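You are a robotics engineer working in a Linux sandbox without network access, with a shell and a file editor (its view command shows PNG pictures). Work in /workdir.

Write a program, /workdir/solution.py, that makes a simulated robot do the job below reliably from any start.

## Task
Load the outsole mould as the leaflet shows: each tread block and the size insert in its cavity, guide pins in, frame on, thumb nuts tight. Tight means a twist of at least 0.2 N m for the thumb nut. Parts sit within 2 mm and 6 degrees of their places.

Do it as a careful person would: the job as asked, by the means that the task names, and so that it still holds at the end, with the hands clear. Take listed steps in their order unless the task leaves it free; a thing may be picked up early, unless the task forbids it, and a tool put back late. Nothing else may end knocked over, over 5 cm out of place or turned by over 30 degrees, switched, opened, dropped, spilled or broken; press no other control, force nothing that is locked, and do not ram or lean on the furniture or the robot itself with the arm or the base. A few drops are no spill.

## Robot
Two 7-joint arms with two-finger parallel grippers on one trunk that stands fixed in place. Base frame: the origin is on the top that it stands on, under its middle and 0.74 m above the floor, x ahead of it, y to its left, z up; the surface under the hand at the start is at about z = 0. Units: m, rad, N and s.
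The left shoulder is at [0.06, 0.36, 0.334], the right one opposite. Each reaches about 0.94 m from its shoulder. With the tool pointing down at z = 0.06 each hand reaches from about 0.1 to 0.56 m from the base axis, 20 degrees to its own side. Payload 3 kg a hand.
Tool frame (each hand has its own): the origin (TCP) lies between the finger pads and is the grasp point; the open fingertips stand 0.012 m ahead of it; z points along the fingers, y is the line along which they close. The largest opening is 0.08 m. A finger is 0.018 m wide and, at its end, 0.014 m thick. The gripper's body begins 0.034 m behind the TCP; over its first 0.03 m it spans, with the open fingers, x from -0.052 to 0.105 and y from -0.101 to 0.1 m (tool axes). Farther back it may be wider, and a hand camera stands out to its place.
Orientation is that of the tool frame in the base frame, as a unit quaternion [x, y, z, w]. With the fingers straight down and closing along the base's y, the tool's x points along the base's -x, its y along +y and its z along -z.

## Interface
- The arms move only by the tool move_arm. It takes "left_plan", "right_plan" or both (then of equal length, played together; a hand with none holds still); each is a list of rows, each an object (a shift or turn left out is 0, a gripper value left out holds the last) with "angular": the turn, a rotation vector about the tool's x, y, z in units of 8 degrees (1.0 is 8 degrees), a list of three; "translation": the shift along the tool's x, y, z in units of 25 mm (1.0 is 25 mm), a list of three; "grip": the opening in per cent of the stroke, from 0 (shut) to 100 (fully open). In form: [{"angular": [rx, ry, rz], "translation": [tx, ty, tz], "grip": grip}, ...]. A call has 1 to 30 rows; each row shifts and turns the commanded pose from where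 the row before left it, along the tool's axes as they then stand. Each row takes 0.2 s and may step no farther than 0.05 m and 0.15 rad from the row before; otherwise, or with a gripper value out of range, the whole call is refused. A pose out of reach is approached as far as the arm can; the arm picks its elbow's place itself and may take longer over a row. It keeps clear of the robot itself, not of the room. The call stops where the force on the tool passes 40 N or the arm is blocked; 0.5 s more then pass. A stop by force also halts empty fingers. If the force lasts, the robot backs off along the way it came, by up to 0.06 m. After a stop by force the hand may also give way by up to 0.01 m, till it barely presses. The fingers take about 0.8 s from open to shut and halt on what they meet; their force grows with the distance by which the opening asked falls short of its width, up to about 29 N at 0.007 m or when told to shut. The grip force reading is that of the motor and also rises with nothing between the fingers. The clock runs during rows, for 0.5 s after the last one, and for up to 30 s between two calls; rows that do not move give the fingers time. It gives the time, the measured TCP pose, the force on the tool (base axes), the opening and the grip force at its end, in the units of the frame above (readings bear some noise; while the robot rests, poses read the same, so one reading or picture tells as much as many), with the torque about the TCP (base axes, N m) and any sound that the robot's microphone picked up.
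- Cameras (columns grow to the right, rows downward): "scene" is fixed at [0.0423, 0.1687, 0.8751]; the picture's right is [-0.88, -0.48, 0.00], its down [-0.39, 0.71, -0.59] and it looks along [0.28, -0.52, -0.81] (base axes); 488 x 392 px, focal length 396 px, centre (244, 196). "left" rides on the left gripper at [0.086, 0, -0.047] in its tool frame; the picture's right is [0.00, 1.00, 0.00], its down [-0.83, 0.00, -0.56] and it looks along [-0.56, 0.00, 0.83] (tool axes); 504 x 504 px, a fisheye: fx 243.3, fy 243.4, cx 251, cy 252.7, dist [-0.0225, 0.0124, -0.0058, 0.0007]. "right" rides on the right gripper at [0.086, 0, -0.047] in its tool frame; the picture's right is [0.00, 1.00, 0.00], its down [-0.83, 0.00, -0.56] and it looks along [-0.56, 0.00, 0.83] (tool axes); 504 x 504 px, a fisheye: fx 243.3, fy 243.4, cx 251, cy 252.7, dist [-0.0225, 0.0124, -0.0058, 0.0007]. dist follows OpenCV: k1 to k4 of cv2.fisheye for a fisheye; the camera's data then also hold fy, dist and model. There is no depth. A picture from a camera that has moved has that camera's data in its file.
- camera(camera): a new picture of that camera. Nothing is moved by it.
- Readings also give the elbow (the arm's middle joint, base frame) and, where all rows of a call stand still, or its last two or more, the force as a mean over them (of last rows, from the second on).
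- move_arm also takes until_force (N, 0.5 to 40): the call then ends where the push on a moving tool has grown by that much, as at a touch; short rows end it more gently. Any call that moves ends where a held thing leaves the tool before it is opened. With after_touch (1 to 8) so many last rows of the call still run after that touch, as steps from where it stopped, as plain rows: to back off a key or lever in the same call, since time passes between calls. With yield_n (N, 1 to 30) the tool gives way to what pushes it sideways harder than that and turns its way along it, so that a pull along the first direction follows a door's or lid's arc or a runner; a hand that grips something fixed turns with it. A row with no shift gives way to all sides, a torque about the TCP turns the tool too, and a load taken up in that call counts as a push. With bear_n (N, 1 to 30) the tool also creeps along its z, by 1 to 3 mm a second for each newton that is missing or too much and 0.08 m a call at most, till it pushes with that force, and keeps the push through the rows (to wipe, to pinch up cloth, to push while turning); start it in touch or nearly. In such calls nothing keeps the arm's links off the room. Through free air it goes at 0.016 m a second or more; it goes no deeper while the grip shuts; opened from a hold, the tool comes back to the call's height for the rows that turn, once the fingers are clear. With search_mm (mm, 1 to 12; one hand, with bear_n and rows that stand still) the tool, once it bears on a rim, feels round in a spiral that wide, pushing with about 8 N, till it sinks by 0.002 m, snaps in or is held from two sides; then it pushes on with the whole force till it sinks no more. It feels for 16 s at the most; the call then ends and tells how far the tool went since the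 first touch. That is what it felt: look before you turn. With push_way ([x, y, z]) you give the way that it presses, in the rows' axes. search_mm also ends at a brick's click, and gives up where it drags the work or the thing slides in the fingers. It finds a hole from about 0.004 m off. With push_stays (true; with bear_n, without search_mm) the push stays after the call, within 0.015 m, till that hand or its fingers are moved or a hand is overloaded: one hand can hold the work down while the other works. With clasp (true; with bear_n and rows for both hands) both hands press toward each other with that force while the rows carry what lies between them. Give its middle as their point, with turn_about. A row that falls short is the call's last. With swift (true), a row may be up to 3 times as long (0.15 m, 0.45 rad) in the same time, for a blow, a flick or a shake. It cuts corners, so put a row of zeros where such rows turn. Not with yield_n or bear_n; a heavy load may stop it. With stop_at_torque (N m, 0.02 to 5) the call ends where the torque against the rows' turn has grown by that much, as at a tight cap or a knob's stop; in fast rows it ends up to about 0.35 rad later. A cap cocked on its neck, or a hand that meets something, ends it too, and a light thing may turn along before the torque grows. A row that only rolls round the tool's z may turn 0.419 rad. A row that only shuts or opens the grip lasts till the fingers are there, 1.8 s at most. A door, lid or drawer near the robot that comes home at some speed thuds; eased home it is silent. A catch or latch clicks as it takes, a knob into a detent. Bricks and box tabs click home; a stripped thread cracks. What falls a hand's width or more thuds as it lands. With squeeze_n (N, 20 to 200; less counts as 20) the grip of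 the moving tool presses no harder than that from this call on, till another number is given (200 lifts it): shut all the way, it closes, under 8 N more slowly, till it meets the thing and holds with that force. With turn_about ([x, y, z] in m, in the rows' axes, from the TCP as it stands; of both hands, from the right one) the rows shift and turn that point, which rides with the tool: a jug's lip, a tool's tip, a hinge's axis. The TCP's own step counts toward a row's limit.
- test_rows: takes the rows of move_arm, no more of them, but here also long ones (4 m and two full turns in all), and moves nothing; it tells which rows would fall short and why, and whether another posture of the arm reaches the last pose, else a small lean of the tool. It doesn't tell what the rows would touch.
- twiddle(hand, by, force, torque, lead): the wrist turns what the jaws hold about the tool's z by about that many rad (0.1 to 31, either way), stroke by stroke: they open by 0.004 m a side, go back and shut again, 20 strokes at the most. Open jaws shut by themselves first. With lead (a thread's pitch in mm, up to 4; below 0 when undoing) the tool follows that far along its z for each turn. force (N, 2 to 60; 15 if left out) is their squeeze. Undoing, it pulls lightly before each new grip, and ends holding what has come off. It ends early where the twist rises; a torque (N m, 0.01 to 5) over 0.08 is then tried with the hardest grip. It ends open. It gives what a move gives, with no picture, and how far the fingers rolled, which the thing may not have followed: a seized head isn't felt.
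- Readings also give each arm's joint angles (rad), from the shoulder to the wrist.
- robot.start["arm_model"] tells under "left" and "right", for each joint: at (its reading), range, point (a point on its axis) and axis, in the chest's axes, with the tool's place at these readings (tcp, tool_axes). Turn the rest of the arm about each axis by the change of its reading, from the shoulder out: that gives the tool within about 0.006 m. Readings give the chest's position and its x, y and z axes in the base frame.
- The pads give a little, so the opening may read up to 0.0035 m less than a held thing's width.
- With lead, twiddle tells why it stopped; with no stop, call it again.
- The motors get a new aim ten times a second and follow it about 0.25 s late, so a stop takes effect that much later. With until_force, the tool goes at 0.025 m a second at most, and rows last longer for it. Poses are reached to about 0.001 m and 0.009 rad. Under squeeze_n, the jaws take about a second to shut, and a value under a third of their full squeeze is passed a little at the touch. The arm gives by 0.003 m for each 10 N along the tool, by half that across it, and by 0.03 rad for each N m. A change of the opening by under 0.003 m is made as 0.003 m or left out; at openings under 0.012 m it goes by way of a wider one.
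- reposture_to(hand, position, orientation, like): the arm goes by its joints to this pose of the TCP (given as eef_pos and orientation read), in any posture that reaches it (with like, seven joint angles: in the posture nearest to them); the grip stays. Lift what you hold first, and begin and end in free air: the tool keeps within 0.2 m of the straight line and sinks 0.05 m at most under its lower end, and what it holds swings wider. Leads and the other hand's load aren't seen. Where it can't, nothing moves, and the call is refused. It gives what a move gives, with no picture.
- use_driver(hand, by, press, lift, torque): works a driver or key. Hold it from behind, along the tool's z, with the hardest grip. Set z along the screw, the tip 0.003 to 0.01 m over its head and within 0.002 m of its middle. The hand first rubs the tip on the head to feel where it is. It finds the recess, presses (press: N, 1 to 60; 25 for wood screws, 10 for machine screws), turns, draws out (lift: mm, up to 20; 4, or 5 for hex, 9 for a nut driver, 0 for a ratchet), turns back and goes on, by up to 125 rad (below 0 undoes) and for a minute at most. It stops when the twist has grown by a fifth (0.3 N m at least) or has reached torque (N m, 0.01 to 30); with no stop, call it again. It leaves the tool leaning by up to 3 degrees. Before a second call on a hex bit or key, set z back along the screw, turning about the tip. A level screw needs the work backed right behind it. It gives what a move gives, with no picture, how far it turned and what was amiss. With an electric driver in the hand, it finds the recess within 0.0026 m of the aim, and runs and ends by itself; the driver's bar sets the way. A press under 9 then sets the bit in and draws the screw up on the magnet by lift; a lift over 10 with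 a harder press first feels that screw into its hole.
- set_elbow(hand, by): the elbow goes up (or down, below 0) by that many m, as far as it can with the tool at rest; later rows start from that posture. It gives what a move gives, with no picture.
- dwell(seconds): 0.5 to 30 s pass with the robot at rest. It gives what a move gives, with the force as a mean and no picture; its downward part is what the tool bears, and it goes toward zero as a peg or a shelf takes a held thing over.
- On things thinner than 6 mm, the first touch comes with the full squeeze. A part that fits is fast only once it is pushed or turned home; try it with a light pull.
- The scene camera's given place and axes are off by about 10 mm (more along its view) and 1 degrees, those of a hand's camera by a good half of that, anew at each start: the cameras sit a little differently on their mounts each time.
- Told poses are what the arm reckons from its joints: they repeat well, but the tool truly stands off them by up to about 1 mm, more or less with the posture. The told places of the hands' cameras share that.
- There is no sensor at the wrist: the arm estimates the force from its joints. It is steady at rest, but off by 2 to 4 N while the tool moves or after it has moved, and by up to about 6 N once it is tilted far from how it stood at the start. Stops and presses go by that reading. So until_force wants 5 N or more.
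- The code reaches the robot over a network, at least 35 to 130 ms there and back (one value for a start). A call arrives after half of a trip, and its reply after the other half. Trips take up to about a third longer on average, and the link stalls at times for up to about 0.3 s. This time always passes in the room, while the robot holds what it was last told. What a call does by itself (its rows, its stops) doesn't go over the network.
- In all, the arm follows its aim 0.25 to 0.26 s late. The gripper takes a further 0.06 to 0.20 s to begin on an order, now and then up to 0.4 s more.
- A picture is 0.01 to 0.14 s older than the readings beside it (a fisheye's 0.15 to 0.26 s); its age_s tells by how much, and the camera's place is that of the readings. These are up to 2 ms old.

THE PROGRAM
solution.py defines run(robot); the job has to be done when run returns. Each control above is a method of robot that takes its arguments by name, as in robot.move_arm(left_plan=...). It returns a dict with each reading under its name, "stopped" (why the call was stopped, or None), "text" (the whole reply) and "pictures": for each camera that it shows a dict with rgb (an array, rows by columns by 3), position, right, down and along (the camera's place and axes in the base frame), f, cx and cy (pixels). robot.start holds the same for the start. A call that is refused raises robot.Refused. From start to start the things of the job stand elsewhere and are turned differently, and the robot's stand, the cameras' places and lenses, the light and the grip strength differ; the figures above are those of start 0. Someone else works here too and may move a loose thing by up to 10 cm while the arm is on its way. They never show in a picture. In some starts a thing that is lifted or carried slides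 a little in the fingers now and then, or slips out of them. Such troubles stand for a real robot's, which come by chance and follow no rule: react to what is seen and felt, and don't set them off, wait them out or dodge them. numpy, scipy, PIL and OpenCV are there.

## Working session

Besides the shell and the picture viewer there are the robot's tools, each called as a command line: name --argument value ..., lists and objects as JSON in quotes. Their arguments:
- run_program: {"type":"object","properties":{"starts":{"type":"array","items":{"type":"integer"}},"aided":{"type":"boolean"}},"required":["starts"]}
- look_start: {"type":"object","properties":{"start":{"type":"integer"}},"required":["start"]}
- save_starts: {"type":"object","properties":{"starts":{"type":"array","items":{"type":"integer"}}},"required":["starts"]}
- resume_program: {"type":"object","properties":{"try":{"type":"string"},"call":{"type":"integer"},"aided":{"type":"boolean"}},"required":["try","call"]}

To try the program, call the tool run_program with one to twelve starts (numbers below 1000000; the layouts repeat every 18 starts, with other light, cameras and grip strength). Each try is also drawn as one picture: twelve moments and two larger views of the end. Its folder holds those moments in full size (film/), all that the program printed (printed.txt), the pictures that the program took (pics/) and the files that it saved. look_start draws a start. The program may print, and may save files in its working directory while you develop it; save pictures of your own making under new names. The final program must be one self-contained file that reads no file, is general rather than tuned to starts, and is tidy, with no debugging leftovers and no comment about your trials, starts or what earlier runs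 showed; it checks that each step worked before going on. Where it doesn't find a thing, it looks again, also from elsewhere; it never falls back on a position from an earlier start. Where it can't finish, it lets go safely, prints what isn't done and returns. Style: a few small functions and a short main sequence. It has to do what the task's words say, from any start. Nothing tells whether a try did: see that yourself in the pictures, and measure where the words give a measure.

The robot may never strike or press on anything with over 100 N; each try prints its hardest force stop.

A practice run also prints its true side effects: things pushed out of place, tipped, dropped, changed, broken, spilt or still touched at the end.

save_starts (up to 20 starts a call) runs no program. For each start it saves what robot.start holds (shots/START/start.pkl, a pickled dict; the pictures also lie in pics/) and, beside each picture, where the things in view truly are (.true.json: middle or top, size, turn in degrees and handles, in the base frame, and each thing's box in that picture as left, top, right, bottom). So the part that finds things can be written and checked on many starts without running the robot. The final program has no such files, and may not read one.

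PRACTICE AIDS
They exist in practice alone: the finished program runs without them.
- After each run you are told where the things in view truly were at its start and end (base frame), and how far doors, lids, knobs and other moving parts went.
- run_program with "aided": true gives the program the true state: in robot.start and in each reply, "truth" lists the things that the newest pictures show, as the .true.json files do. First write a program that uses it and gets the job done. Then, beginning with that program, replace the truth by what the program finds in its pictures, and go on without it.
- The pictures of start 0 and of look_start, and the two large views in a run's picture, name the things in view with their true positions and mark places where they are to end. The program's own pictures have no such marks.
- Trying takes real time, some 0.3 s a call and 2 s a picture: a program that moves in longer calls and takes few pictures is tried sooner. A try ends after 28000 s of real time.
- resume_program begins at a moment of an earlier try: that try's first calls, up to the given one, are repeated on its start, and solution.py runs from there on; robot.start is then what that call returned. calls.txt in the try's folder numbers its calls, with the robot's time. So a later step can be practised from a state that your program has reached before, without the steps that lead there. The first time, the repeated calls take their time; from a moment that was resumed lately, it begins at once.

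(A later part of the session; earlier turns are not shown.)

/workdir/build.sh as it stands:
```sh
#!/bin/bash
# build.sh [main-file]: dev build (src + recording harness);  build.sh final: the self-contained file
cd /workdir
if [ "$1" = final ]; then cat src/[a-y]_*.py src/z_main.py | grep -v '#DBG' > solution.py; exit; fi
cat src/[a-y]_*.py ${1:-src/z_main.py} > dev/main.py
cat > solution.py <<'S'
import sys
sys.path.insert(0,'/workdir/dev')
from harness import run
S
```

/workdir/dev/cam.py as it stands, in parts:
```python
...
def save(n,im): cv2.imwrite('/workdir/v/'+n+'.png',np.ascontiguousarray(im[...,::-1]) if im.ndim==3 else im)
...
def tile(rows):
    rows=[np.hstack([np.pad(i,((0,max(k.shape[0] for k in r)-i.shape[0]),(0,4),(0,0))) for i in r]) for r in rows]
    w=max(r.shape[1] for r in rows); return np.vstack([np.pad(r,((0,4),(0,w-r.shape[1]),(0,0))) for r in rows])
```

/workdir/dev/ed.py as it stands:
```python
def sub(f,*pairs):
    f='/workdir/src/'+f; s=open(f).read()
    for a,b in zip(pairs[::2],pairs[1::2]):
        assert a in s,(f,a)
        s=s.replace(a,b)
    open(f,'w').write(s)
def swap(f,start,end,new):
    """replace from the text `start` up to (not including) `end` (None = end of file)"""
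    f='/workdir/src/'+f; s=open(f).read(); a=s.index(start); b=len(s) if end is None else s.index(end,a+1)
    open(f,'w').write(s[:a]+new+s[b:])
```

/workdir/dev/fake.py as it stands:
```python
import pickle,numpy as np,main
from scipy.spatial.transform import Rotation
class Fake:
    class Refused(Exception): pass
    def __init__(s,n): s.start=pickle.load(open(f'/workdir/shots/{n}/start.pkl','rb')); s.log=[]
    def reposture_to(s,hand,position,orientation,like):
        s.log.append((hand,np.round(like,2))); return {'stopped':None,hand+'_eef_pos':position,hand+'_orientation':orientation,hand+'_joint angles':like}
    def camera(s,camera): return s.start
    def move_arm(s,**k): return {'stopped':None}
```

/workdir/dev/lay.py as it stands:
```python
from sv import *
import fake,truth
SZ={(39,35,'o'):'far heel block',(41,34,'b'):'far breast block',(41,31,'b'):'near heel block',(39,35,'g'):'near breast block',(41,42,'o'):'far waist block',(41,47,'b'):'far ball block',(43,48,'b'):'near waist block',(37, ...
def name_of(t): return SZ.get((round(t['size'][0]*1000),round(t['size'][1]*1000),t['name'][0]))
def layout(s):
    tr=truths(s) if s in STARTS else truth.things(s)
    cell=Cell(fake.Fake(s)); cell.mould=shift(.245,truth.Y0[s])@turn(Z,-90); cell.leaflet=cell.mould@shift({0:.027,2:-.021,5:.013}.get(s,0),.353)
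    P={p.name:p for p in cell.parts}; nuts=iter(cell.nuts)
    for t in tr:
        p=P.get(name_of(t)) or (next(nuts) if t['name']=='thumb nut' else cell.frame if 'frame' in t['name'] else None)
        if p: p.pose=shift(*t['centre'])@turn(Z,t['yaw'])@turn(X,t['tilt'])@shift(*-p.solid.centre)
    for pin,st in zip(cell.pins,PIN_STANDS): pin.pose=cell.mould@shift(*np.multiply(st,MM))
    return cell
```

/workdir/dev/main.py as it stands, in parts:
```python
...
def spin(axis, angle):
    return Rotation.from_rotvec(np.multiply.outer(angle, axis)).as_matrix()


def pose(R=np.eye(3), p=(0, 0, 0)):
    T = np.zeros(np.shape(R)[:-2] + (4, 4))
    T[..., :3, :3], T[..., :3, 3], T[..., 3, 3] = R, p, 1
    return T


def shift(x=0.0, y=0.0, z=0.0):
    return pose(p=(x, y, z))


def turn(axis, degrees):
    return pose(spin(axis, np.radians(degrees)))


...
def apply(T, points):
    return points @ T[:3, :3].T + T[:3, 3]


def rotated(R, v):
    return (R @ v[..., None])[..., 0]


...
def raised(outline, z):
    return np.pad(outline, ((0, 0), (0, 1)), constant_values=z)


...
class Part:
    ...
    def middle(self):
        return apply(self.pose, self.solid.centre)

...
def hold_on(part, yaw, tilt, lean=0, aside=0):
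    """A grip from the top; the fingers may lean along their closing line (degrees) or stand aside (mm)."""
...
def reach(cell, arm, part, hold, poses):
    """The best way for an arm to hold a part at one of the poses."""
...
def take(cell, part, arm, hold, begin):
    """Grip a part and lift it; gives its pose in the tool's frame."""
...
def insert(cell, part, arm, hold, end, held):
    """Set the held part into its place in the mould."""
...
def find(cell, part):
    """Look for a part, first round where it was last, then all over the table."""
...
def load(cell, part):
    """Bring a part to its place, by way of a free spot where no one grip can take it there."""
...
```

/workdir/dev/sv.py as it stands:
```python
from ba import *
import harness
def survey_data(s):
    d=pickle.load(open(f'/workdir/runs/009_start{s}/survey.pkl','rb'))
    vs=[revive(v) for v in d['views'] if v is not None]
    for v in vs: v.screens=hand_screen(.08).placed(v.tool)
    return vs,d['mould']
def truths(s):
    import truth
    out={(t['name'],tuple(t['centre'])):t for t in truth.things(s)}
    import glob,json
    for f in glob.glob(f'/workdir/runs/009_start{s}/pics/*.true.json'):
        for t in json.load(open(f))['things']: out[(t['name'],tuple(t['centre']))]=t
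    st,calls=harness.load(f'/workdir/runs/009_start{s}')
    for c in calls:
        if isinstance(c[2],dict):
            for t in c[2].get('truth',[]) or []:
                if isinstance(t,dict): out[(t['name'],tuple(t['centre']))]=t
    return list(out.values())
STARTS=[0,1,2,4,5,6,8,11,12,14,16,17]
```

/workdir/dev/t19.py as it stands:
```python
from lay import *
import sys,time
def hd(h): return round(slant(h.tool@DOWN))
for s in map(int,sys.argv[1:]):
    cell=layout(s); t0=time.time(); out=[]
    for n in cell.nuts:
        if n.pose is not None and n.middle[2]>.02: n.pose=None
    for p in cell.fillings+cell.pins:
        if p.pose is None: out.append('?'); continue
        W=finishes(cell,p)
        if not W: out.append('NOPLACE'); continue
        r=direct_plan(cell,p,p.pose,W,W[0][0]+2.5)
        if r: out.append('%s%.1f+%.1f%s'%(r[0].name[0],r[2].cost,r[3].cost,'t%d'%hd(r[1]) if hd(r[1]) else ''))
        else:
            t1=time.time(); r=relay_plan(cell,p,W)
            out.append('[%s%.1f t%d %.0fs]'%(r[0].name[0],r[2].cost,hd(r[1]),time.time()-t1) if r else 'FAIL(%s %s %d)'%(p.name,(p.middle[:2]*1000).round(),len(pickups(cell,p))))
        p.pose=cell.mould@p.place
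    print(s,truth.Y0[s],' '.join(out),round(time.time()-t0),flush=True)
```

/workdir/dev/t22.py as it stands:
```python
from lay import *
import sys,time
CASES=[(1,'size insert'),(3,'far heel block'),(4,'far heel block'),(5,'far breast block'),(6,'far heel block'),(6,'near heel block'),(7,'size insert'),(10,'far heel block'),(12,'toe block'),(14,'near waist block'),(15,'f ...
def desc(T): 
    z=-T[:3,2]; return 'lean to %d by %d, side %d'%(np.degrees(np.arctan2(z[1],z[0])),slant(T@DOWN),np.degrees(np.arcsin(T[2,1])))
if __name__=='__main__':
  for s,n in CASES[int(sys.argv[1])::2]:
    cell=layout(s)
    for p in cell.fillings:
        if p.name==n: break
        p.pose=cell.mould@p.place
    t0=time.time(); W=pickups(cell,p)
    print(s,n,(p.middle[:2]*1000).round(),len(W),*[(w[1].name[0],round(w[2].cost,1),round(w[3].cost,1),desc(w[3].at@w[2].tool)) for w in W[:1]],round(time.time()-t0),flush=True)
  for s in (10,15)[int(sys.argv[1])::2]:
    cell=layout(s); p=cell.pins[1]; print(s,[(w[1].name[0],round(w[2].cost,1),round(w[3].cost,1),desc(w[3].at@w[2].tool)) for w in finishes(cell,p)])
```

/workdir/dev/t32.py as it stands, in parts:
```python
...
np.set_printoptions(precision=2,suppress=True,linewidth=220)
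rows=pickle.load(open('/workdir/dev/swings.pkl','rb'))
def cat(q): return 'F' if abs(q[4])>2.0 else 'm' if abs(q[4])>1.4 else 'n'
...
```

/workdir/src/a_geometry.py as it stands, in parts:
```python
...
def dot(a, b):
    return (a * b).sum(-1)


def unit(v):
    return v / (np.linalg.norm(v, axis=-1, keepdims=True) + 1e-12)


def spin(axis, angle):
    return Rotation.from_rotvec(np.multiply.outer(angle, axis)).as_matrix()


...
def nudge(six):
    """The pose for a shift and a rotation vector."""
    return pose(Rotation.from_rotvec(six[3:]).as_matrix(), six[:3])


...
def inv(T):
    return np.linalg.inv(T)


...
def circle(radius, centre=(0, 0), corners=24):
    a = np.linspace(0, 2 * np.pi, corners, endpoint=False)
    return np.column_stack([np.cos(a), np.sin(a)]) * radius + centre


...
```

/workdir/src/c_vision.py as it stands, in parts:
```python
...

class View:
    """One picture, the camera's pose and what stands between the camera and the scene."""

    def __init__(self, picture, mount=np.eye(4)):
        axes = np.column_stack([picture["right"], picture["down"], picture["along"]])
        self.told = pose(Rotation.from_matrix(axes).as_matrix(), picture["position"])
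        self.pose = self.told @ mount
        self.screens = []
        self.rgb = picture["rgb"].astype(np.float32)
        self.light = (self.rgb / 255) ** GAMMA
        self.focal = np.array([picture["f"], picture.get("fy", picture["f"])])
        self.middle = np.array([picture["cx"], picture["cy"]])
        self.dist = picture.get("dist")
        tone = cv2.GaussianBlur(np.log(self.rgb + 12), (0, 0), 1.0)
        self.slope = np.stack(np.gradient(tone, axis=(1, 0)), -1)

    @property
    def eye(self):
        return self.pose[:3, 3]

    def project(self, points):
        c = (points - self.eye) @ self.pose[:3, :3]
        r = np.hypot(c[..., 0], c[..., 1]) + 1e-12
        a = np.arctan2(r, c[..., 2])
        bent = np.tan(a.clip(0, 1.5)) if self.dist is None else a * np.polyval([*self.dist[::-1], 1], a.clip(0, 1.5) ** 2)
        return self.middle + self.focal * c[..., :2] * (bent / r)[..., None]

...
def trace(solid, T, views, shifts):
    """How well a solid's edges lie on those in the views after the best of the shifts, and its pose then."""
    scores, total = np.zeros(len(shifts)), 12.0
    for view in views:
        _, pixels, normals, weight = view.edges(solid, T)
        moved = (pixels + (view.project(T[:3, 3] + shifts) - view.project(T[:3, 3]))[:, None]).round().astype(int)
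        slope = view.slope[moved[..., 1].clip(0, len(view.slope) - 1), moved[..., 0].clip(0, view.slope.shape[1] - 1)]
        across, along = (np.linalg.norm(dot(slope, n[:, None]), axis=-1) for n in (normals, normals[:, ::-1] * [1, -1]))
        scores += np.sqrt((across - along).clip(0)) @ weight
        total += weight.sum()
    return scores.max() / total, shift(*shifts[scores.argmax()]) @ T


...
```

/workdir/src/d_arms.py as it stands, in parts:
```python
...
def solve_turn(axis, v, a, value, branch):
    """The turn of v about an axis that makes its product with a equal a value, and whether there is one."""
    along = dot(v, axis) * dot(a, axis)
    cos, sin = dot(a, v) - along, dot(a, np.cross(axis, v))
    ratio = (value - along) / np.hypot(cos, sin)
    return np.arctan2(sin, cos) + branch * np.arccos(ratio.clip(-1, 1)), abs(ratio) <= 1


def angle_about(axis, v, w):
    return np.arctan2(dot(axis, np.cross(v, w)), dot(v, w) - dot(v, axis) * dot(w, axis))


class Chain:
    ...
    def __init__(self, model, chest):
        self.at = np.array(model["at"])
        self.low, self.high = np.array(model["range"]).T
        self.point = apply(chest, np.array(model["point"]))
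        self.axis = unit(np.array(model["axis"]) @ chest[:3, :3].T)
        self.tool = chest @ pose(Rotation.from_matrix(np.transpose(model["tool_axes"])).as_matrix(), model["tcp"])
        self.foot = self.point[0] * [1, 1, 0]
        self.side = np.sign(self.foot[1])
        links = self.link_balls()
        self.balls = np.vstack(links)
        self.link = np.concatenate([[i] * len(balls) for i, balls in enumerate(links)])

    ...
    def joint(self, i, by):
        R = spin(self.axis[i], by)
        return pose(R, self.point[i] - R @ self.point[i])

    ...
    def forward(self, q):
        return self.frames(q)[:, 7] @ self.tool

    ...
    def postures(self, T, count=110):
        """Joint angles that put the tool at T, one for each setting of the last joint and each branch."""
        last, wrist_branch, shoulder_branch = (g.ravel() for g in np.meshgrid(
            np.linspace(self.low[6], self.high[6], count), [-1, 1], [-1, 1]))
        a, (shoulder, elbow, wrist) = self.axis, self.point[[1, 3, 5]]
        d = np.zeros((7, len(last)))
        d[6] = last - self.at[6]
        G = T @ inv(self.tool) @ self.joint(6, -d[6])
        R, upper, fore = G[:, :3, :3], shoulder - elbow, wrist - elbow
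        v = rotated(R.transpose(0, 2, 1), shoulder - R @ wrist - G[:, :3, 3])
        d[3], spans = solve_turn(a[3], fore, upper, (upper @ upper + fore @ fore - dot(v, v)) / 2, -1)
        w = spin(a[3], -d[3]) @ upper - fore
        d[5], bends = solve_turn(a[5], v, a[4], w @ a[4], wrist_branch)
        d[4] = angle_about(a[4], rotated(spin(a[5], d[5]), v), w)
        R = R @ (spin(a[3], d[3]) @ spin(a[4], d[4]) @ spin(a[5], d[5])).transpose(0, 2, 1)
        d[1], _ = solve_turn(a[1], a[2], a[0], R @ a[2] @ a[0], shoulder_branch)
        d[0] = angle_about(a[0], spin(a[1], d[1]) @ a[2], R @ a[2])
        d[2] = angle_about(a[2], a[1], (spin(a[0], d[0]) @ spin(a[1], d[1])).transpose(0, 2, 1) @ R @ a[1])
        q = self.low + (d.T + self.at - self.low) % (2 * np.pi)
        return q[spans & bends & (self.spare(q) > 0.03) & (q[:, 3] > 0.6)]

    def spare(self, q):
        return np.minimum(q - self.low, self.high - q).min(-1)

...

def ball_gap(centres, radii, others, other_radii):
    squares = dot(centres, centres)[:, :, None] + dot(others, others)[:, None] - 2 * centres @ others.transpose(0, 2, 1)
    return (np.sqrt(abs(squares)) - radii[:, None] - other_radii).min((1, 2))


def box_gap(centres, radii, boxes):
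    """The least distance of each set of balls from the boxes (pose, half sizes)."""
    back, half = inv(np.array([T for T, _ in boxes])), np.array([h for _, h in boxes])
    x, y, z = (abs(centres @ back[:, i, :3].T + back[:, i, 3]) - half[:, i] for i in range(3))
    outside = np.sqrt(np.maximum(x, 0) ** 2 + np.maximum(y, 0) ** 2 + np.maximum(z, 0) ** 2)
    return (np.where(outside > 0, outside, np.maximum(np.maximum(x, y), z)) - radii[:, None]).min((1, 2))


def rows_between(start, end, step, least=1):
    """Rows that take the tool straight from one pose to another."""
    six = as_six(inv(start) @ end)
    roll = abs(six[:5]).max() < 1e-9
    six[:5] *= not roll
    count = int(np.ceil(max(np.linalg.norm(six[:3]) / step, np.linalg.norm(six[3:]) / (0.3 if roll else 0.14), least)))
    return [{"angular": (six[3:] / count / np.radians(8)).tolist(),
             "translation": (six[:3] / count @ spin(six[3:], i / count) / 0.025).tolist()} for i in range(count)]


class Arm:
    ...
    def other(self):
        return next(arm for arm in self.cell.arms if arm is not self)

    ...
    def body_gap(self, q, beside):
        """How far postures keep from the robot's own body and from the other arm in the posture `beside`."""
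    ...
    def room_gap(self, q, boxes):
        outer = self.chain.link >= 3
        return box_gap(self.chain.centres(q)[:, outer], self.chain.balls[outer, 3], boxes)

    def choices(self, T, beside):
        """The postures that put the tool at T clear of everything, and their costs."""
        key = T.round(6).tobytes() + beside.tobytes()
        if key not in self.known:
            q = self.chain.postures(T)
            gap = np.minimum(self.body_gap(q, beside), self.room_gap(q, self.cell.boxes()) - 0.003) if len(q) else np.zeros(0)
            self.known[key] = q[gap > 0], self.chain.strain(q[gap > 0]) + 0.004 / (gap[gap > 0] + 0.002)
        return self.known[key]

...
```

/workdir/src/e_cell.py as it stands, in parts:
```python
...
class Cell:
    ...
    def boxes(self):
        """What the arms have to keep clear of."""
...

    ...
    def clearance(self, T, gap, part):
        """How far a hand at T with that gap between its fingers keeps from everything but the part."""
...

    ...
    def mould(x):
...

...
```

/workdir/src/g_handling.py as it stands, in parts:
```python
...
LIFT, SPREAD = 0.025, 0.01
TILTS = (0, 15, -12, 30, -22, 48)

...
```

View /workdir/v/b.png

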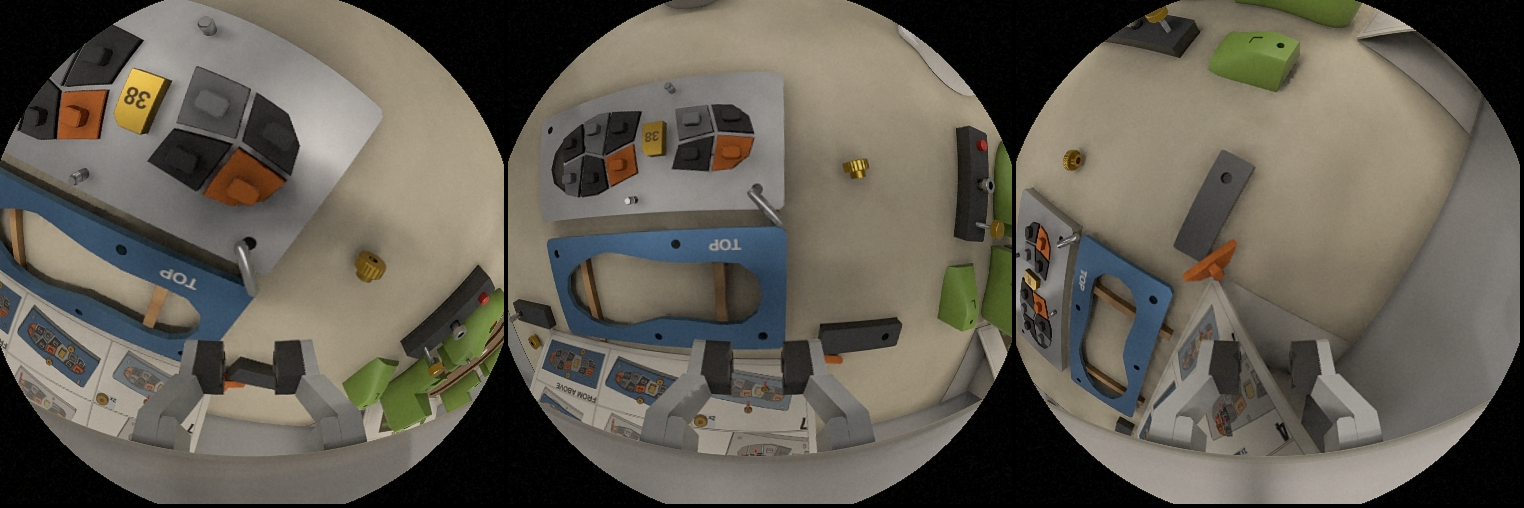

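View /workdir/v/a.png

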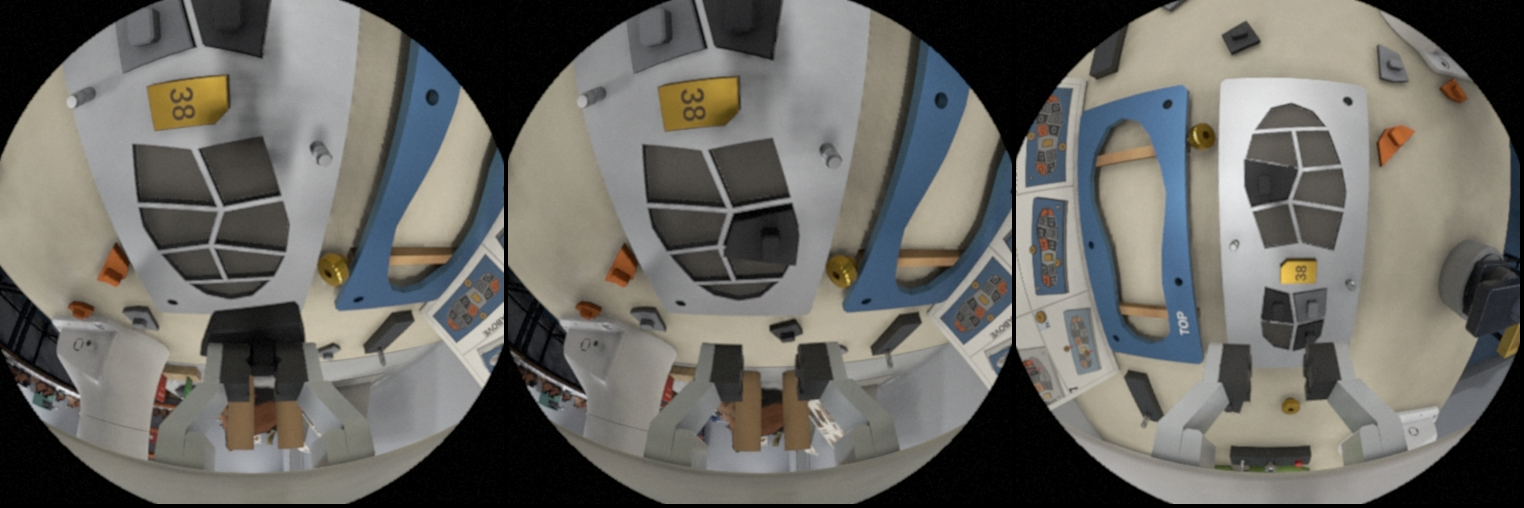

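```bash
cd /workdir
cat dev/ed.py; cat > dev/t35.py <<'E'
import sys,glob; sys.path.insert(0,'/workdir/dev')
import numpy as np, harness
np.set_printoptions(precision=0,suppress=True,linewidth=220)
for d in sorted(glob.glob('/workdir/runs/01[3-9]_start*')):
    st,calls=harness.load(d); rd=dict(st); t0={}
    for n,(nm,kw,o) in enumerate(calls,1):
        if isinstance(o,dict) and nm!='camera':
            for h in('left','right'):
                p=kw.get(h+'_plan')
                if p and len(p)==1 and p[0].get('grip')==0: t0[h]=(o['clock'],n,np.array(o[h+'_eef_pos'])*1e3,o[h+'_finger_gap']*1e3)
                if o['stopped'] and 'left the tool' in o['stopped'] and h+' hand' in o['stopped'] and not 23<t0[h][3]<28: print(d[-12:],n,nm,'dt %.1f'%(o['clock']-t0[h][0]),'calls',n-t0[h][1],t0[h][2],np.array(o[h+'_eef_pos'])*1e3,'gap %.0f -> %.0f'%(t0[h][3],o[h+'_finger_gap']*1e3), o['text'].splitlines()[-1][:0], [l for l in o['text'].splitlines() if 'sound' in l or 'thud' in l])
            rd.update(o)
E
python dev/t35.py
```

```text
def sub(f,*pairs):
    f='/workdir/src/'+f; s=open(f).read()
    for a,b in zip(pairs[::2],pairs[1::2]):
        assert a in s,(f,a)
        s=s.replace(a,b)
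    open(f,'w').write(s)
def swap(f,start,end,new):
    """replace from the text `start` up to (not including) `end` (None = end of file)"""
    f='/workdir/src/'+f; s=open(f).read(); a=s.index(start); b=len(s) if end is None else s.index(end,a+1)
    open(f,'w').write(s[:a]+new+s[b:])
s/013_start7 303 move_arm dt 1.2 calls 1 [468. 244.  40.] [467. 243. 114.] gap 9 -> 0  []
s/014_start3 270 move_arm dt 6.6 calls 5 [359. -25.  24.] [270. -25.  71.] gap 32 -> 0  []
/019_start11 152 reposture_to dt 4.6 calls 2 [305. -82.  23.] [305. -79.  98.] gap 9 -> 0  []
/019_start11 231 move_arm dt 0.9 calls 1 [  89. -224.   31.] [  91. -217.   72.] gap 10 -> 0  []
/019_start11 450 move_arm dt 1.4 calls 1 [ 468. -642.   40.] [ 465. -643.  115.] gap 9 -> 0  []
```

```bash
cd /workdir && cat > dev/t36.py <<'E'
import sys,pickle; sys.path.insert(0,'/workdir/dev')
from lay import *
rows=[r for r in pickle.load(open('/workdir/dev/swings.pkl','rb')) if r['ok'] and r['d'].find('19_')>=0]
cell=layout(0)
import collections
for arm in cell.arms:
    ch=arm.chain; C=collections.Counter(); N=[]
    for r in rows[::3]:
        if r['hand']!=arm.name: continue
        T=ch.forward(r['q1'])[0]; count=110
        last, wb, sb = (g.ravel() for g in np.meshgrid(np.linspace(ch.low[6], ch.high[6], count), [-1, 1], [-1, 1]))
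        a, (shoulder, elbow, wrist) = ch.axis, ch.point[[1, 3, 5]]
        d = np.zeros((7, len(last))); d[6] = last - ch.at[6]
        G = T @ inv(ch.tool) @ ch.joint(6, -d[6])
        R, upper, fore = G[:, :3, :3], shoulder - elbow, wrist - elbow
        v = rotated(R.transpose(0, 2, 1), shoulder - R @ wrist - G[:, :3, 3])
        d[3], spans = solve_turn(a[3], fore, upper, (upper @ upper + fore @ fore - dot(v, v)) / 2, -1)
        w = spin(a[3], -d[3]) @ upper - fore
        d[5], bends = solve_turn(a[5], v, a[4], w @ a[4], wb)
        d[4] = angle_about(a[4], rotated(spin(a[5], d[5]), v), w)
        R = R @ (spin(a[3], d[3]) @ spin(a[4], d[4]) @ spin(a[5], d[5])).transpose(0, 2, 1)
        d[1], _ = solve_turn(a[1], a[2], a[0], R @ a[2] @ a[0], sb)
        d[0] = angle_about(a[0], spin(a[1], d[1]) @ a[2], R @ a[2])
        d[2] = angle_about(a[2], a[1], (spin(a[0], d[0]) @ spin(a[1], d[1])).transpose(0, 2, 1) @ R @ a[1])
        q = ch.low + (d.T + ch.at - ch.low) % (2 * np.pi)
        ok=spans & bends & (ch.spare(q) > 0.03) & (q[:, 3] > 0.6)
        good=ok&(q[:,5]>0.05)&(abs(q[:,4])<1.6)
        for k in zip(wb[good],sb[good]): C[k]+=1
        N.append((ok.sum(),good.sum(),(good&(abs(q[:,2])<1.7)).sum()))
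    print(arm.name,C,np.mean(N,0),np.percentile(N,5,axis=0))
Q=np.array([r['q1'] for r in rows]); print(np.sort(abs(Q[:,2]))[-30:].round(2))
E
OMP_NUM_THREADS=1 python dev/t36.py
```

```text
left Counter({(np.int64(-1), np.int64(1)): 5851, (np.int64(-1), np.int64(-1)): 4971, (np.int64(1), np.int64(1)): 3, (np.int64(1), np.int64(-1)): 1}) [56.22 52.3  32.97] [32.3 27.3 16. ]
right Counter({(np.int64(1), np.int64(-1)): 9452, (np.int64(1), np.int64(1)): 8856, (np.int64(-1), np.int64(-1)): 4, (np.int64(-1), np.int64(1)): 3}) [66.28 54.19 35.06] [40.   14.85  9.85]
[1.33 1.35 1.35 1.37 1.38 1.4  1.47 1.47 1.47 1.48 1.48 1.5  1.5  1.5  1.51 1.51 1.52 1.52 1.53 1.55 1.56 1.61 1.61 1.61 1.66 1.84 1.92 1.96 1.99 2.1 ]
```

```bash
cd /workdir && python - <<'E'
import sys; sys.path.insert(0,'dev')
from ed import *
sub('a_geometry.py','return (a * b).sum(-1)','return np.einsum("...i,...i", a, b)',
 'return v / (np.linalg.norm(v, axis=-1, keepdims=True) + 1e-12)','return v / np.sqrt(dot(v, v) + 1e-24)[..., None]',
 '''    return Rotation.from_rotvec(np.multiply.outer(angle, axis)).as_matrix()''',
 '''    """The rotation matrices about a unit axis for angles in rad."""
    K = np.array([[0, -axis[2], axis[1]], [axis[2], 0, -axis[0]], [-axis[1], axis[0], 0]])
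    return np.eye(3) + np.multiply.outer(np.sin(angle), K) + np.multiply.outer(1 - np.cos(angle), K @ K)''')
sub('d_arms.py','six[:3] / count @ spin(six[3:], i / count) / 0.025','six[:3] / count @ nudge(six * i / count)[:3, :3] / 0.025',
 '''one for each setting of the last joint and each branch."""
        last, wrist_branch, shoulder_branch = (g.ravel() for g in np.meshgrid(
            np.linspace(self.low[6], self.high[6], count), [-1, 1], [-1, 1]))''',
 '''with the elbow and the wrist bent the usual way."""
        last, shoulder_branch = np.tile(np.linspace(self.low[6], self.high[6], count), 2), np.repeat([-1, 1], count)''',
 'w @ a[4], wrist_branch)','w @ a[4], -self.side)',
 '''        return q[spans & bends & (self.spare(q) > 0.03) & (q[:, 3] > 0.6)]''','''        return q[spans & bends & (self.spare(q) > 0.03)]''',
 '''        self.low, self.high = np.array(model["range"]).T
''','''        self.low, self.high = np.array(model["range"]).T
        self.least = np.maximum(self.low, [-9, -9, -2.0, 0.57, -1.65, 0.02, -9])
        self.most = np.minimum(self.high, [9, 9, 2.0, 9, 1.65, 9, 9])
''',
 'return np.minimum(q - self.low, self.high - q).min(-1)','return np.minimum(q - self.least, self.most - q).min(-1)',
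 '''            q = self.chain.postures(T)
            gap =''','''            q = self.chain.postures(T)
            q = q[::1 + len(q) // 16]
            gap =''')
swap('d_arms.py','def ball_gap','def rows_between','''def ball_gap(centres, radii, others, other_radii):
    squares = dot(centres, centres)[:, :, None] + dot(others, others)[:, None] - 2 * centres @ others.transpose(0, 2, 1)
    return (np.sqrt(abs(squares)) - radii[:, None] - other_radii).min((1, 2))


def box_gap(centres, radii, boxes):
    """The least distance of each set of balls from the boxes (pose, half sizes)."""
    back, half = inv(np.array([T for T, _ in boxes])), np.array([h for _, h in boxes])
    x, y, z = (abs(centres @ back[:, i, :3].T + back[:, i, 3]) - half[:, i] for i in range(3))
    outside = np.sqrt(np.maximum(x, 0) ** 2 + np.maximum(y, 0) ** 2 + np.maximum(z, 0) ** 2)
    return (np.where(outside > 0, outside, np.maximum(np.maximum(x, y), z)) - radii[:, None]).min((1, 2))


''')
sub('c_vision.py','''        self.slope = np.stack(np.gradient(tone, axis=(1, 0)), -1)
''','''        right, down = np.gradient(tone, axis=(1, 0))
        across = np.array([np.sqrt(dot(slope, slope)) for slope in (x * right + y * down for x, y in NORMALS.tolist())])
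        self.ridges = np.sqrt((across - np.roll(across, 4, 0)).clip(0))
''','''class View:
    """One picture, the camera's pose and what stands between the camera and the scene."""
''','''NORMALS = circle(1, corners=16)[:8]


class View:
    """One picture, the camera's pose and what stands between the camera and the scene.

    `ridges` tells for each of the NORMALS and each pixel how plainly an edge runs across that normal there."""
''')
swap('c_vision.py','        moved = (pixels + (view.project','        total += weight.sum()','''        lags = view.project(T[:3, 3] + shifts) - view.project(T[:3, 3])
        columns, rows = (pixels + lags[:, None] + 0.5).astype(int).transpose(2, 0, 1)
        places = np.ravel_multi_index((abs(normals @ NORMALS.T).argmax(1), rows, columns), view.ridges.shape, "clip")
        scores += view.ridges.take(places) @ weight
''')
E
./build.sh; cd dev; (OMP_NUM_THREADS=1 python t19.py 0 1 2 3 4 5 6 7 8 > /tmp/a.txt &  OMP_NUM_THREADS=1 python t19.py 9 10 11 12 13 14 15 16 17 > /tmp/b.txt; wait); cat /tmp/a.txt /tmp/b.txt
```

```text
0 -0.35 l0.4+0.8t22 r0.4+1.4t22 l0.6+1.0 l0.4+0.7t12 [r0.6 t15 5s] l0.4+0.8t22 l0.4+1.1t22 l0.9+2.1t22 [r0.7 t0 1s] r0.7+0.7t48 r0.6+0.8t48 r0.9+1.2t30 l0.4+0.4 r0.4+1.1t30 14
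1 -0.35 [l0.8 t0 1s] [r1.2 t22 5s] l0.6+0.9 l0.3+0.7t12 [r0.4 t12 9s] l0.6+0.7t30 l0.6+1.1t22 l0.4+2.1t22 r0.5+2.7t30 r0.6+1.4t30 r1.1+1.2t48 r0.5+1.8t15 l0.4+0.4 r0.4+1.1t30 23
2 -0.35 [l1.0 t22 2s] r0.6+0.8t30 l0.6+0.9 l0.3+0.6t12 r0.5+1.5t30 [l0.8 t0 2s] [l0.9 t0 2s] r1.0+2.7t30 r1.2+2.6t30 r0.7+2.5t15 [r0.6 t0 2s] r0.4+1.8t15 l0.4+0.4 r0.4+1.1t30 16
3 -0.05 r0.5+1.0 FAIL(far heel block [ 622. -305.] 0) r0.7+0.6 r0.3+0.4 l0.7+0.6t22 l0.5+0.4 l0.5+0.4 r0.3+1.0 r0.5+0.6t15 [l1.1 t12 3s] l0.6+0.6t12 [l0.6 t22 2s] r0.4+0.3 l0.5+0.4t12 21
4 -0.15 l0.5+0.6 FAIL(far heel block [ 147. -493.] 0) r0.4+0.8 r0.4+0.7 l0.8+0.7t12 l1.1+0.4 l1.0+0.4 l1.2+1.3t12 [r0.8 t22 6s] [r1.1 t0 2s] [r1.2 t48 3s] r0.4+1.8t30 r0.4+0.4 r0.4+0.9t48 27
5 -0.05 r0.5+0.6t12 [l0.7 t22 3s] [r0.8 t22 1s] r0.3+0.4 l0.4+0.7t12 r0.9+0.7 [r1.3 t12 3s] r0.4+1.0 l0.8+0.9 [l1.1 t48 2s] l0.5+0.9 [r1.1 t12 2s] r0.4+0.3 l0.6+0.4t12 22
6 -0.05 r0.7+1.0 [l1.4 t22 2s] [r0.9 t22 3s] [l1.1 t33 3s] l0.6+0.7t12 [l0.8 t48 2s] r0.5+0.7t12 r0.3+1.0 [l0.7 t22 2s] l0.9+0.5t12 l0.5+0.9 l0.6+0.4 r0.4+0.3 l0.5+0.4t12 27
7 -0.05 [r0.7 t30 2s] l0.5+0.7 r0.8+0.7t22 r0.6+0.9 l0.5+0.6t22 r0.7+0.5t22 r0.4+0.9 r0.3+1.0 l1.0+0.4 [l0.9 t12 2s] l0.6+0.9 r0.4+1.0t15 r0.4+0.3 l0.5+0.4t12 16
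8 -0.05 r0.6+1.0 l0.4+0.7 r0.9+0.7t22 r0.9+0.6t15 r0.7+1.0 l0.4+0.4 r0.5+1.4 r0.4+1.3 l0.5+0.7t12 l0.5+0.5t12 r0.8+2.0 l0.9+0.7t12 r0.4+0.3 l0.5+0.4t12 12
9 -0.05 [r0.5 t12 2s] l0.7+0.7 ? r0.6+0.4 [l1.0 t22 1s] l0.7+0.4 r0.3+0.9 l0.4+0.5 ? ? l0.4+0.4 [r0.8 t12 1s] r0.4+0.3 l0.5+0.4t12 15
10 -0.25 l0.8+0.7 [r1.0 t48 9s] l0.9+0.5t12 l0.7+0.4 [r0.6 t48 3s] l0.9+0.5t15 [r0.8 t0 1s] l0.3+0.8t15 [r0.5 t12 8s] [r0.9 t15 15s] [r1.0 t12 3s] r0.5+1.4t30 l0.4+0.3 r0.4+1.0t48 47
11 -0.35 l0.5+1.3t12 r0.5+0.8t30 [l0.8 t12 2s] l0.8+0.7t15 r0.7+0.8t48 [l0.9 t22 1s] r0.4+1.7t15 l0.5+2.1t22 r0.8+2.6t30 r0.7+1.8t30 [r0.6 t0 1s] r0.4+1.2t30 l0.4+0.4 r0.4+1.1t30 12
12 -0.3 l0.8+0.7t12 [r1.4 t15 8s] [r1.2 t30 2s] l0.6+0.7t12 [r1.2 t0 23s] [r0.5 t0 2s] l0.3+0.8t15 l0.5+1.6t12 NOPLACE r1.6+1.3t48 [r0.8 t0 1s] [r0.8 t0 1s] l0.4+0.3 r0.4+0.7t48 44
13 -0.05 r0.4+1.0 ? r0.4+0.5 r0.3+0.4 r0.4+0.9 ? r0.6+0.7t12 ? l0.5+0.5t12 l0.6+0.4 l0.6+0.9 l0.3+0.4 r0.4+0.3 l0.5+0.4t12 10
14 -0.35 l0.8+1.3t12 [r1.2 t0 20s] l0.3+0.9 l0.3+0.7t12 [r0.7 t12 3s] l0.4+1.6t15 [l0.4 t0 2s] [r0.7 t22 1s] NOPLACE [r0.5 t0 1s] r0.6+0.6t48 r0.4+1.2t30 l0.4+0.4 r0.4+1.1t30 37
15 -0.2 l1.4+0.6 l0.7+0.4t12 l0.5+0.4t12 l0.4+0.4 r0.9+2.1 [r1.0 t0 3s] [l0.8 t19 3s] l0.5+0.9 r0.4+0.8t48 FAIL(far front block [ 129. -460.] 0) FAIL(near front block [ 133. -533.] 0) r0.7+1.5t30 r0.4+0.5 r0.4+1.0t48 25
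16 -0.05 l0.6+0.6 [l0.9 t22 2s] [r1.2 t15 3s] r0.7+0.4 l0.4+0.7t12 r0.4+0.7 r0.4+0.9 r0.3+1.0 l1.0+0.4 l1.1+0.7t15 l0.7+1.2t22 l0.7+0.4 r0.4+0.3 l0.5+0.4t12 17
17 -0.35 l0.8+0.6t30 r0.7+0.8t30 l0.8+0.9 [r0.6 t0 1s] [r0.6 t48 2s] [l0.4 t0 1s] [l0.7 t0 1s] l0.5+2.2t22 NOPLACE r0.5+1.4t30 r0.4+1.2t48 r0.8+1.5t22 l0.4+0.4 r0.4+1.1t30 12
```

```bash
cd /workdir/dev && cat > t37.py <<'E'
from lay import *
import sys
s=int(sys.argv[1]); cell=layout(s)
for name in sys.argv[2:]:
  for p in cell.parts:
    if p.name==name: break
    p.pose=cell.mould@p.place
  at=cell.mould@p.place; print(name,at[:3,3]*1000)
  for arm in cell.arms:
    for yaw in (0,90,180,270):
        out=[]
        for tilt in (-25,-20,-12,0,8,15,22,30,40,48,55):
            h=hold_on(p,yaw,tilt); T=at@h.tool; room=cell.clearance(T,h.width+SPREAD,p); q=arm.chain.postures(T)
            if len(q):
                b=arm.body_gap(q,arm.other.rest); r=arm.room_gap(q,cell.boxes()); i=np.minimum(b,r-.003).argmax()
                c=reach(cell,arm,p,h,[at]).cost
                out.append('%d:%.0f/%.0f/%.0f%s'%(tilt,room*1e3,b[i]*1e3,r[i]*1e3,'*%.1f'%c if np.isfinite(c) else ''))
        print(' ',arm.name[0],yaw,' '.join(out))
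E
OMP_NUM_THREADS=1 python t37.py 14 'near waist block' 'near ball block'; OMP_NUM_THREADS=1 python t37.py 12 'near ball block'
```

```text
near waist block [ 223.67 -360.27   14.  ]
  l 0 -25:-37/-41/31 -20:-38/-42/40 -12:-38/-44/54 0:-39/-46/71 8:-38/-51/70 15:-38/-62/68
  l 90 -25:-78/-85/31 -20:-72/-79/40 -12:-63/-70/54 0:-52/-59/71 8:-40/-47/70 15:-27/-34/68 22:-13/-20/62 30:2/-5/54 40:2/13/43*1.0
  l 180 -12:-38/-59/54 0:-39/-46/71 8:-38/-45/70 15:-38/-44/68 22:-38/-42/62 30:-36/-39/54
  l 270 -25:2/11/31*1.6 -20:2/5/40 -12:2/-14/54 0:2/-31/71 8:0/-34/70 15:-10/-47/68 22:-19/-63/62 30:-32/-92/54 40:-54/-125/43 48:-77/-120/33 55:-97/-135/24
  r 0 48:-31/-33/33 55:-32/-34/24
  r 90 30:2/-0/54 40:2/18/43*1.2 48:-4/31/33 55:-10/48/24
  r 180 48:-32/-34/33 55:-32/-34/24
  r 270 -25:2/-67/31
near ball block [ 217.58 -397.62   14.  ]
  l 0 -25:-45/-52/31 -20:-44/-51/40 -12:-42/-48/54 0:-39/-48/71
  l 90 -25:-72/-79/31 -20:-66/-73/40 -12:-58/-65/54 0:-48/-55/71 8:-37/-44/70 15:-25/-32/68 22:-13/-20/62
  l 180 0:-39/-46/71 8:-41/-47/70 15:-43/-50/68 22:-44/-51/62 30:-45/-52/54 40:-46/-52/43
  l 270 -25:2/-10/31 -20:2/-17/40 -12:2/-33/54 0:1/-48/71 8:-2/-50/70 15:-12/-62/68 22:-21/-73/62 30:-30/-86/54 40:-51/-113/43 48:-70/-119/33 55:-87/-122/24
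  r 0 40:-19/-21/43 48:-16/-18/33 55:-14/-16/24
  r 90 30:2/-0/54 40:2/17/43*0.9 48:0/32/33 55:0/46/24
  r 180 55:-51/-53/24
  r 270 -25:2/-72/31
near ball block [ 217.58 -347.62   14.  ]
  l 0 -25:-40/-41/31 -20:-41/-43/40 -12:-43/-47/54 0:-44/-51/71 8:-45/-52/70 15:-44/-64/68
  l 90 -25:-82/-89/31 -20:-76/-83/40 -12:-68/-75/54 0:-57/-64/71 8:-45/-52/70 15:-32/-39/68 22:-18/-25/62 30:-2/-10/54 40:-0/8/43 48:-1/23/33 55:-1/37/24
  l 180 -20:-44/-81/40 -12:-45/-60/54 0:-44/-51/71 8:-44/-48/70 15:-42/-46/68 22:-41/-43/62 30:-38/-38/54
  l 270 -25:0/14/31 -20:-0/3/40 -12:-0/-9/54 0:-0/-25/71 8:-6/-41/70 15:-16/-58/68 22:-25/-68/62 30:-36/-96/54 40:-58/-123/43 48:-79/-118/33 55:-98/-126/24
  r 0 55:-43/-45/24
  r 90 30:-2/-5/54 40:-0/13/43 48:-1/28/33 55:-1/42/24
  r 180 48:-30/-32/33 55:-30/-32/24
  r 270 -25:0/-71/31
```

```bash
cd /workdir && python - <<'E'
import sys; sys.path.insert(0,'dev')
from ed import *
sub('g_handling.py','TILTS = (0, 15, -12, 30, -22, 48)','TILTS = (0, 15, -12, 28, -22, 38, 48)')
E
./build.sh; cd dev; cat > t38.py <<'E'
from lay import *
import sys,time
from t22 import desc
CASES=[(3,'far heel block',None),(4,'far heel block',None),(15,'far front block',None),(15,'near front block',None),(11,'size insert',(-.261,.399))]
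for s,n,uv in CASES[int(sys.argv[1])::2]:
    cell=layout(s)
    for p in cell.fillings:
        if p.name==n: break
        p.pose=cell.mould@p.place
    if uv: p.pose=cell.mould@shift(*uv)@turn(Z,20)
    t0=time.time(); R=[]
    for yaw,tilt,lean,aside in itertools.product(range(0,360,10),(-28,-20,-10,0,15,30,40,48,54,58),(0,12,-12,24,-24),(0,7,-7)):
        h=hold_on(p,yaw,tilt,lean,aside); T=p.pose@h.tool; room=cell.clearance(T,h.width+SPREAD,p)
        if room>-0.008:
            for arm in cell.arms:
                q=arm.chain.postures(T)[::3]
                if len(q):
                    b=arm.body_gap(q,arm.other.rest); r=arm.room_gap(q,cell.boxes())-.003; i=np.minimum(b,r).argmax()
                    R.append((min(room,b[i],r[i]),room,b[i],r[i],arm.name[0],yaw,tilt,lean,aside,h.cost,desc(T)))
    R.sort(key=lambda r:-r[0]); print(s,n,(p.middle[:2]*1000).round(),len(R),sum(r[0]>0 for r in R),round(time.time()-t0))
    for r in R[:4]+sorted([r for r in R if r[0]>0],key=lambda r:r[9])[:3]: print('   %.1f %.1f %.1f'%tuple(np.array(r[1:4])*1e3),*r[4:9],'%.1f'%r[9],r[10])
E
(OMP_NUM_THREADS=1 python t38.py 0 > /tmp/a.txt &  OMP_NUM_THREADS=1 python t38.py 1 > /tmp/b.txt; wait); cat /tmp/a.txt /tmp/b.txt
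```

```text
3 far heel block [ 622. -305.] 148 4 4
   5.6 115.2 4.6 r 40 40 -24 7 5.8 lean to -110 by 45, side -24
   4.4 114.3 3.4 r 50 40 -12 7 4.6 lean to -112 by 41, side -12
   2.0 116.1 2.6 r 50 54 -12 -7 5.1 lean to -117 by 54, side -12
   1.7 120.4 0.7 r 50 40 -24 7 5.8 lean to -100 by 45, side -24
   4.4 114.3 3.4 r 50 40 -12 7 4.6 lean to -112 by 41, side -12
   2.0 116.1 2.6 r 50 54 -12 -7 5.1 lean to -117 by 54, side -12
   5.6 115.2 4.6 r 40 40 -24 7 5.8 lean to -110 by 45, side -24
15 far front block [ 129. -460.] 206 11 4
   6.1 11.5 11.2 r 100 -28 24 -7 5.6 lean to -24 by 36, side 24
   6.1 6.2 6.8 r 100 -28 -24 -7 5.6 lean to -99 by 36, side -24
   6.0 7.8 11.2 r 110 -28 24 -7 5.6 lean to -14 by 36, side 24
   6.0 9.9 10.4 r 110 -28 -24 -7 5.6 lean to -89 by 36, side -24
   1.3 3.1 9.5 r 110 -28 -24 0 4.4 lean to -89 by 36, side -24
   0.1 4.9 11.2 r 100 -28 24 0 4.4 lean to -24 by 36, side 24
   3.7 15.1 7.6 r 90 -28 24 -7 5.0 lean to -34 by 36, side 24
11 size insert [642. -89.] 77 10 3
   4.2 93.5 3.2 r 200 54 0 7 4.2 lean to 130 by 53, side 0
   3.0 132.1 4.7 r 200 54 -12 7 5.4 lean to 138 by 54, side -12
   2.0 92.9 1.0 r 210 58 12 7 5.6 lean to 132 by 58, side 12
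   2.0 83.5 1.0 r 200 58 -12 7 5.6 lean to 137 by 58, side -12
   1.3 109.0 0.4 r 200 58 0 0 3.2 lean to 130 by 57, side 0
   1.4 62.7 0.5 r 200 48 0 7 4.0 lean to 130 by 47, side 0
   4.2 93.5 3.2 r 200 54 0 7 4.2 lean to 130 by 53, side 0
4 far heel block [ 147. -493.] 3 0 3
   -7.5 -8.0 -8.5 r 330 48 -24 0 4.9 lean to 23 by 52, side -24
   -8.0 -10.0 -8.6 r 330 54 -24 -7 6.3 lean to 19 by 57, side -24
   -8.0 -87.6 1.1 l 130 0 24 -7 4.2 lean to 72 by 24, side 24
15 near front block [ 133. -533.] 122 14 4
   5.1 16.1 9.5 r 240 -10 -24 0 3.7 lean to -4 by 25, side -24
   5.1 10.8 15.7 r 240 -10 -24 -7 4.9 lean to -4 by 25, side -24
   4.4 20.2 5.7 r 250 0 -24 0 3.3 lean to -17 by 24, side -24
   4.3 21.5 3.3 r 240 -10 -24 7 4.9 lean to -4 by 25, side -24
   4.1 3.8 3.2 r 270 15 -12 -7 3.3 lean to -50 by 19, side -12
   4.4 20.2 5.7 r 250 0 -24 0 3.3 lean to -17 by 24, side -24
   5.1 16.1 9.5 r 240 -10 -24 0 3.7 lean to -4 by 25, side -24
```

```bash
cd /workdir && ls shots/4/pics runs/009_start4 | head -30; python - <<'E'
import json
for f in ('000_scene','000_right'):
    d=json.load(open(f'/workdir/shots/4/pics/{f}.true.json')); 
    for t in (d if isinstance(d,list) else d.get('things',d)):
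        if 'block' not in str(t.get('name')): print({k:v for k,v in t.items() if k!='box'})
E
cat dev/sv.py | head -30
```

```text
runs/009_start4:
calls.pkl
calls.txt
film
film.png
log.txt
main_used.py
pics
printed.txt
solution.py
survey.pkl

shots/4/pics:
000_left.json
000_left.png
000_left.true.json
000_right.json
000_right.png
000_right.true.json
000_scene.json
000_scene.png
000_scene.true.json
{'name': 'brass size insert', 'centre': [0.524, 0.172, 0.008], 'size': [0.022, 0.034, 0.016], 'yaw': -128.0, 'tilt': 0, 'foot_top_z': [0.0, 0.016]}
{'name': 'blue mould frame', 'centre': [0.418, -0.15, 0.016], 'size': [0.31, 0.14, 0.008], 'yaw': -90.0, 'tilt': 0, 'foot_top_z': [0.012, 0.02]}
{'name': 'guide pin', 'centre': [0.468, 0.142, 0.027], 'size': [0.01, 0.01, 0.045], 'yaw': 90.0, 'tilt': 0, 'foot_top_z': [0.004, 0.049]}
{'name': 'guide pin', 'centre': [0.468, -0.442, 0.027], 'size': [0.01, 0.01, 0.045], 'yaw': 90.0, 'tilt': 0, 'foot_top_z': [0.004, 0.049]}
{'name': 'thumb nut', 'centre': [0.422, -0.086, 0.013], 'size': [0.027, 0.027, 0.018], 'yaw': 7.0, 'tilt': 90, 'foot_top_z': [-0.005, 0.03]}
{'name': 'brass size insert', 'centre': [0.524, 0.172, 0.008], 'size': [0.022, 0.034, 0.016], 'yaw': -128.0, 'tilt': 0, 'foot_top_z': [0.0, 0.016]}
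{'name': 'blue mould frame', 'centre': [0.418, -0.15, 0.016], 'size': [0.31, 0.14, 0.008], 'yaw': -90.0, 'tilt': 0, 'foot_top_z': [0.012, 0.02]}
{'name': 'guide pin', 'centre': [0.468, 0.142, 0.027], 'size': [0.01, 0.01, 0.045], 'yaw': 90.0, 'tilt': 0, 'foot_top_z': [0.004, 0.049]}
{'name': 'guide pin', 'centre': [0.468, -0.442, 0.027], 'size': [0.01, 0.01, 0.045], 'yaw': 90.0, 'tilt': 0, 'foot_top_z': [0.004, 0.049]}
{'name': 'thumb nut', 'centre': [0.422, -0.086, 0.013], 'size': [0.027, 0.027, 0.018], 'yaw': 7.0, 'tilt': 90, 'foot_top_z': [-0.005, 0.03]}
from ba import *
import harness
def survey_data(s):
    d=pickle.load(open(f'/workdir/runs/009_start{s}/survey.pkl','rb'))
    vs=[revive(v) for v in d['views'] if v is not None]
    for v in vs: v.screens=hand_screen(.08).placed(v.tool)
    return vs,d['mould']
def truths(s):
    import truth
    out={(t['name'],tuple(t['centre'])):t for t in truth.things(s)}
    import glob,json
    for f in glob.glob(f'/workdir/runs/009_start{s}/pics/*.true.json'):
        for t in json.load(open(f))['things']: out[(t['name'],tuple(t['centre']))]=t
    st,calls=harness.load(f'/workdir/runs/009_start{s}')
    for c in calls:
        if isinstance(c[2],dict):
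            for t in c[2].get('truth',[]) or []:
                if isinstance(t,dict): out[(t['name'],tuple(t['centre']))]=t
    return list(out.values())
STARTS=[0,1,2,4,5,6,8,11,12,14,16,17]
```

```bash
cd /workdir/dev && cat > t39.py <<'E'
from lay import *
vs,mould=survey_data(4); cell=layout(4)
ims=[]
for v in sorted(vs,key=lambda v:np.linalg.norm(v.eye[:2]-[.147,-.55]))[:2]:
    print(v.eye.round(3))
    im=cv2.resize((255*(v.rgb/255)**.8).astype(np.uint8),None,fx=1.6,fy=1.6,interpolation=cv2.INTER_CUBIC)
    for T,h in NEIGHBOURS.boxes[:4]:
        c=np.array(list(itertools.product((-1,1),repeat=3)))*h; c=apply(cell.mould@T,c); c[:,2]=c[:,2].clip(0)
        for i,j in itertools.combinations(range(8),2):
            if bin(i^j).count('1')==1:
                p=(v.project(np.linspace(c[i],c[j],20))*1.6).astype(np.int32); cv2.polylines(im,[p],False,(255,0,0),1)
    for b in cell.feet:
        r=np.sqrt(max(b[3]**2-b[2]**2,0))
        if r: cv2.polylines(im,[(v.project(raised(circle(r,b[:2]),0))*1.6).astype(np.int32)],True,(0,0,255),1)
    ims.append(im)
import os; os.remove('/workdir/v/a.png'); save('a',tile([ims]))
E
OMP_NUM_THREADS=1 python t39.py
```

```text
[ 0.26 -0.36  0.26]
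[ 0.47 -0.38  0.26]
```

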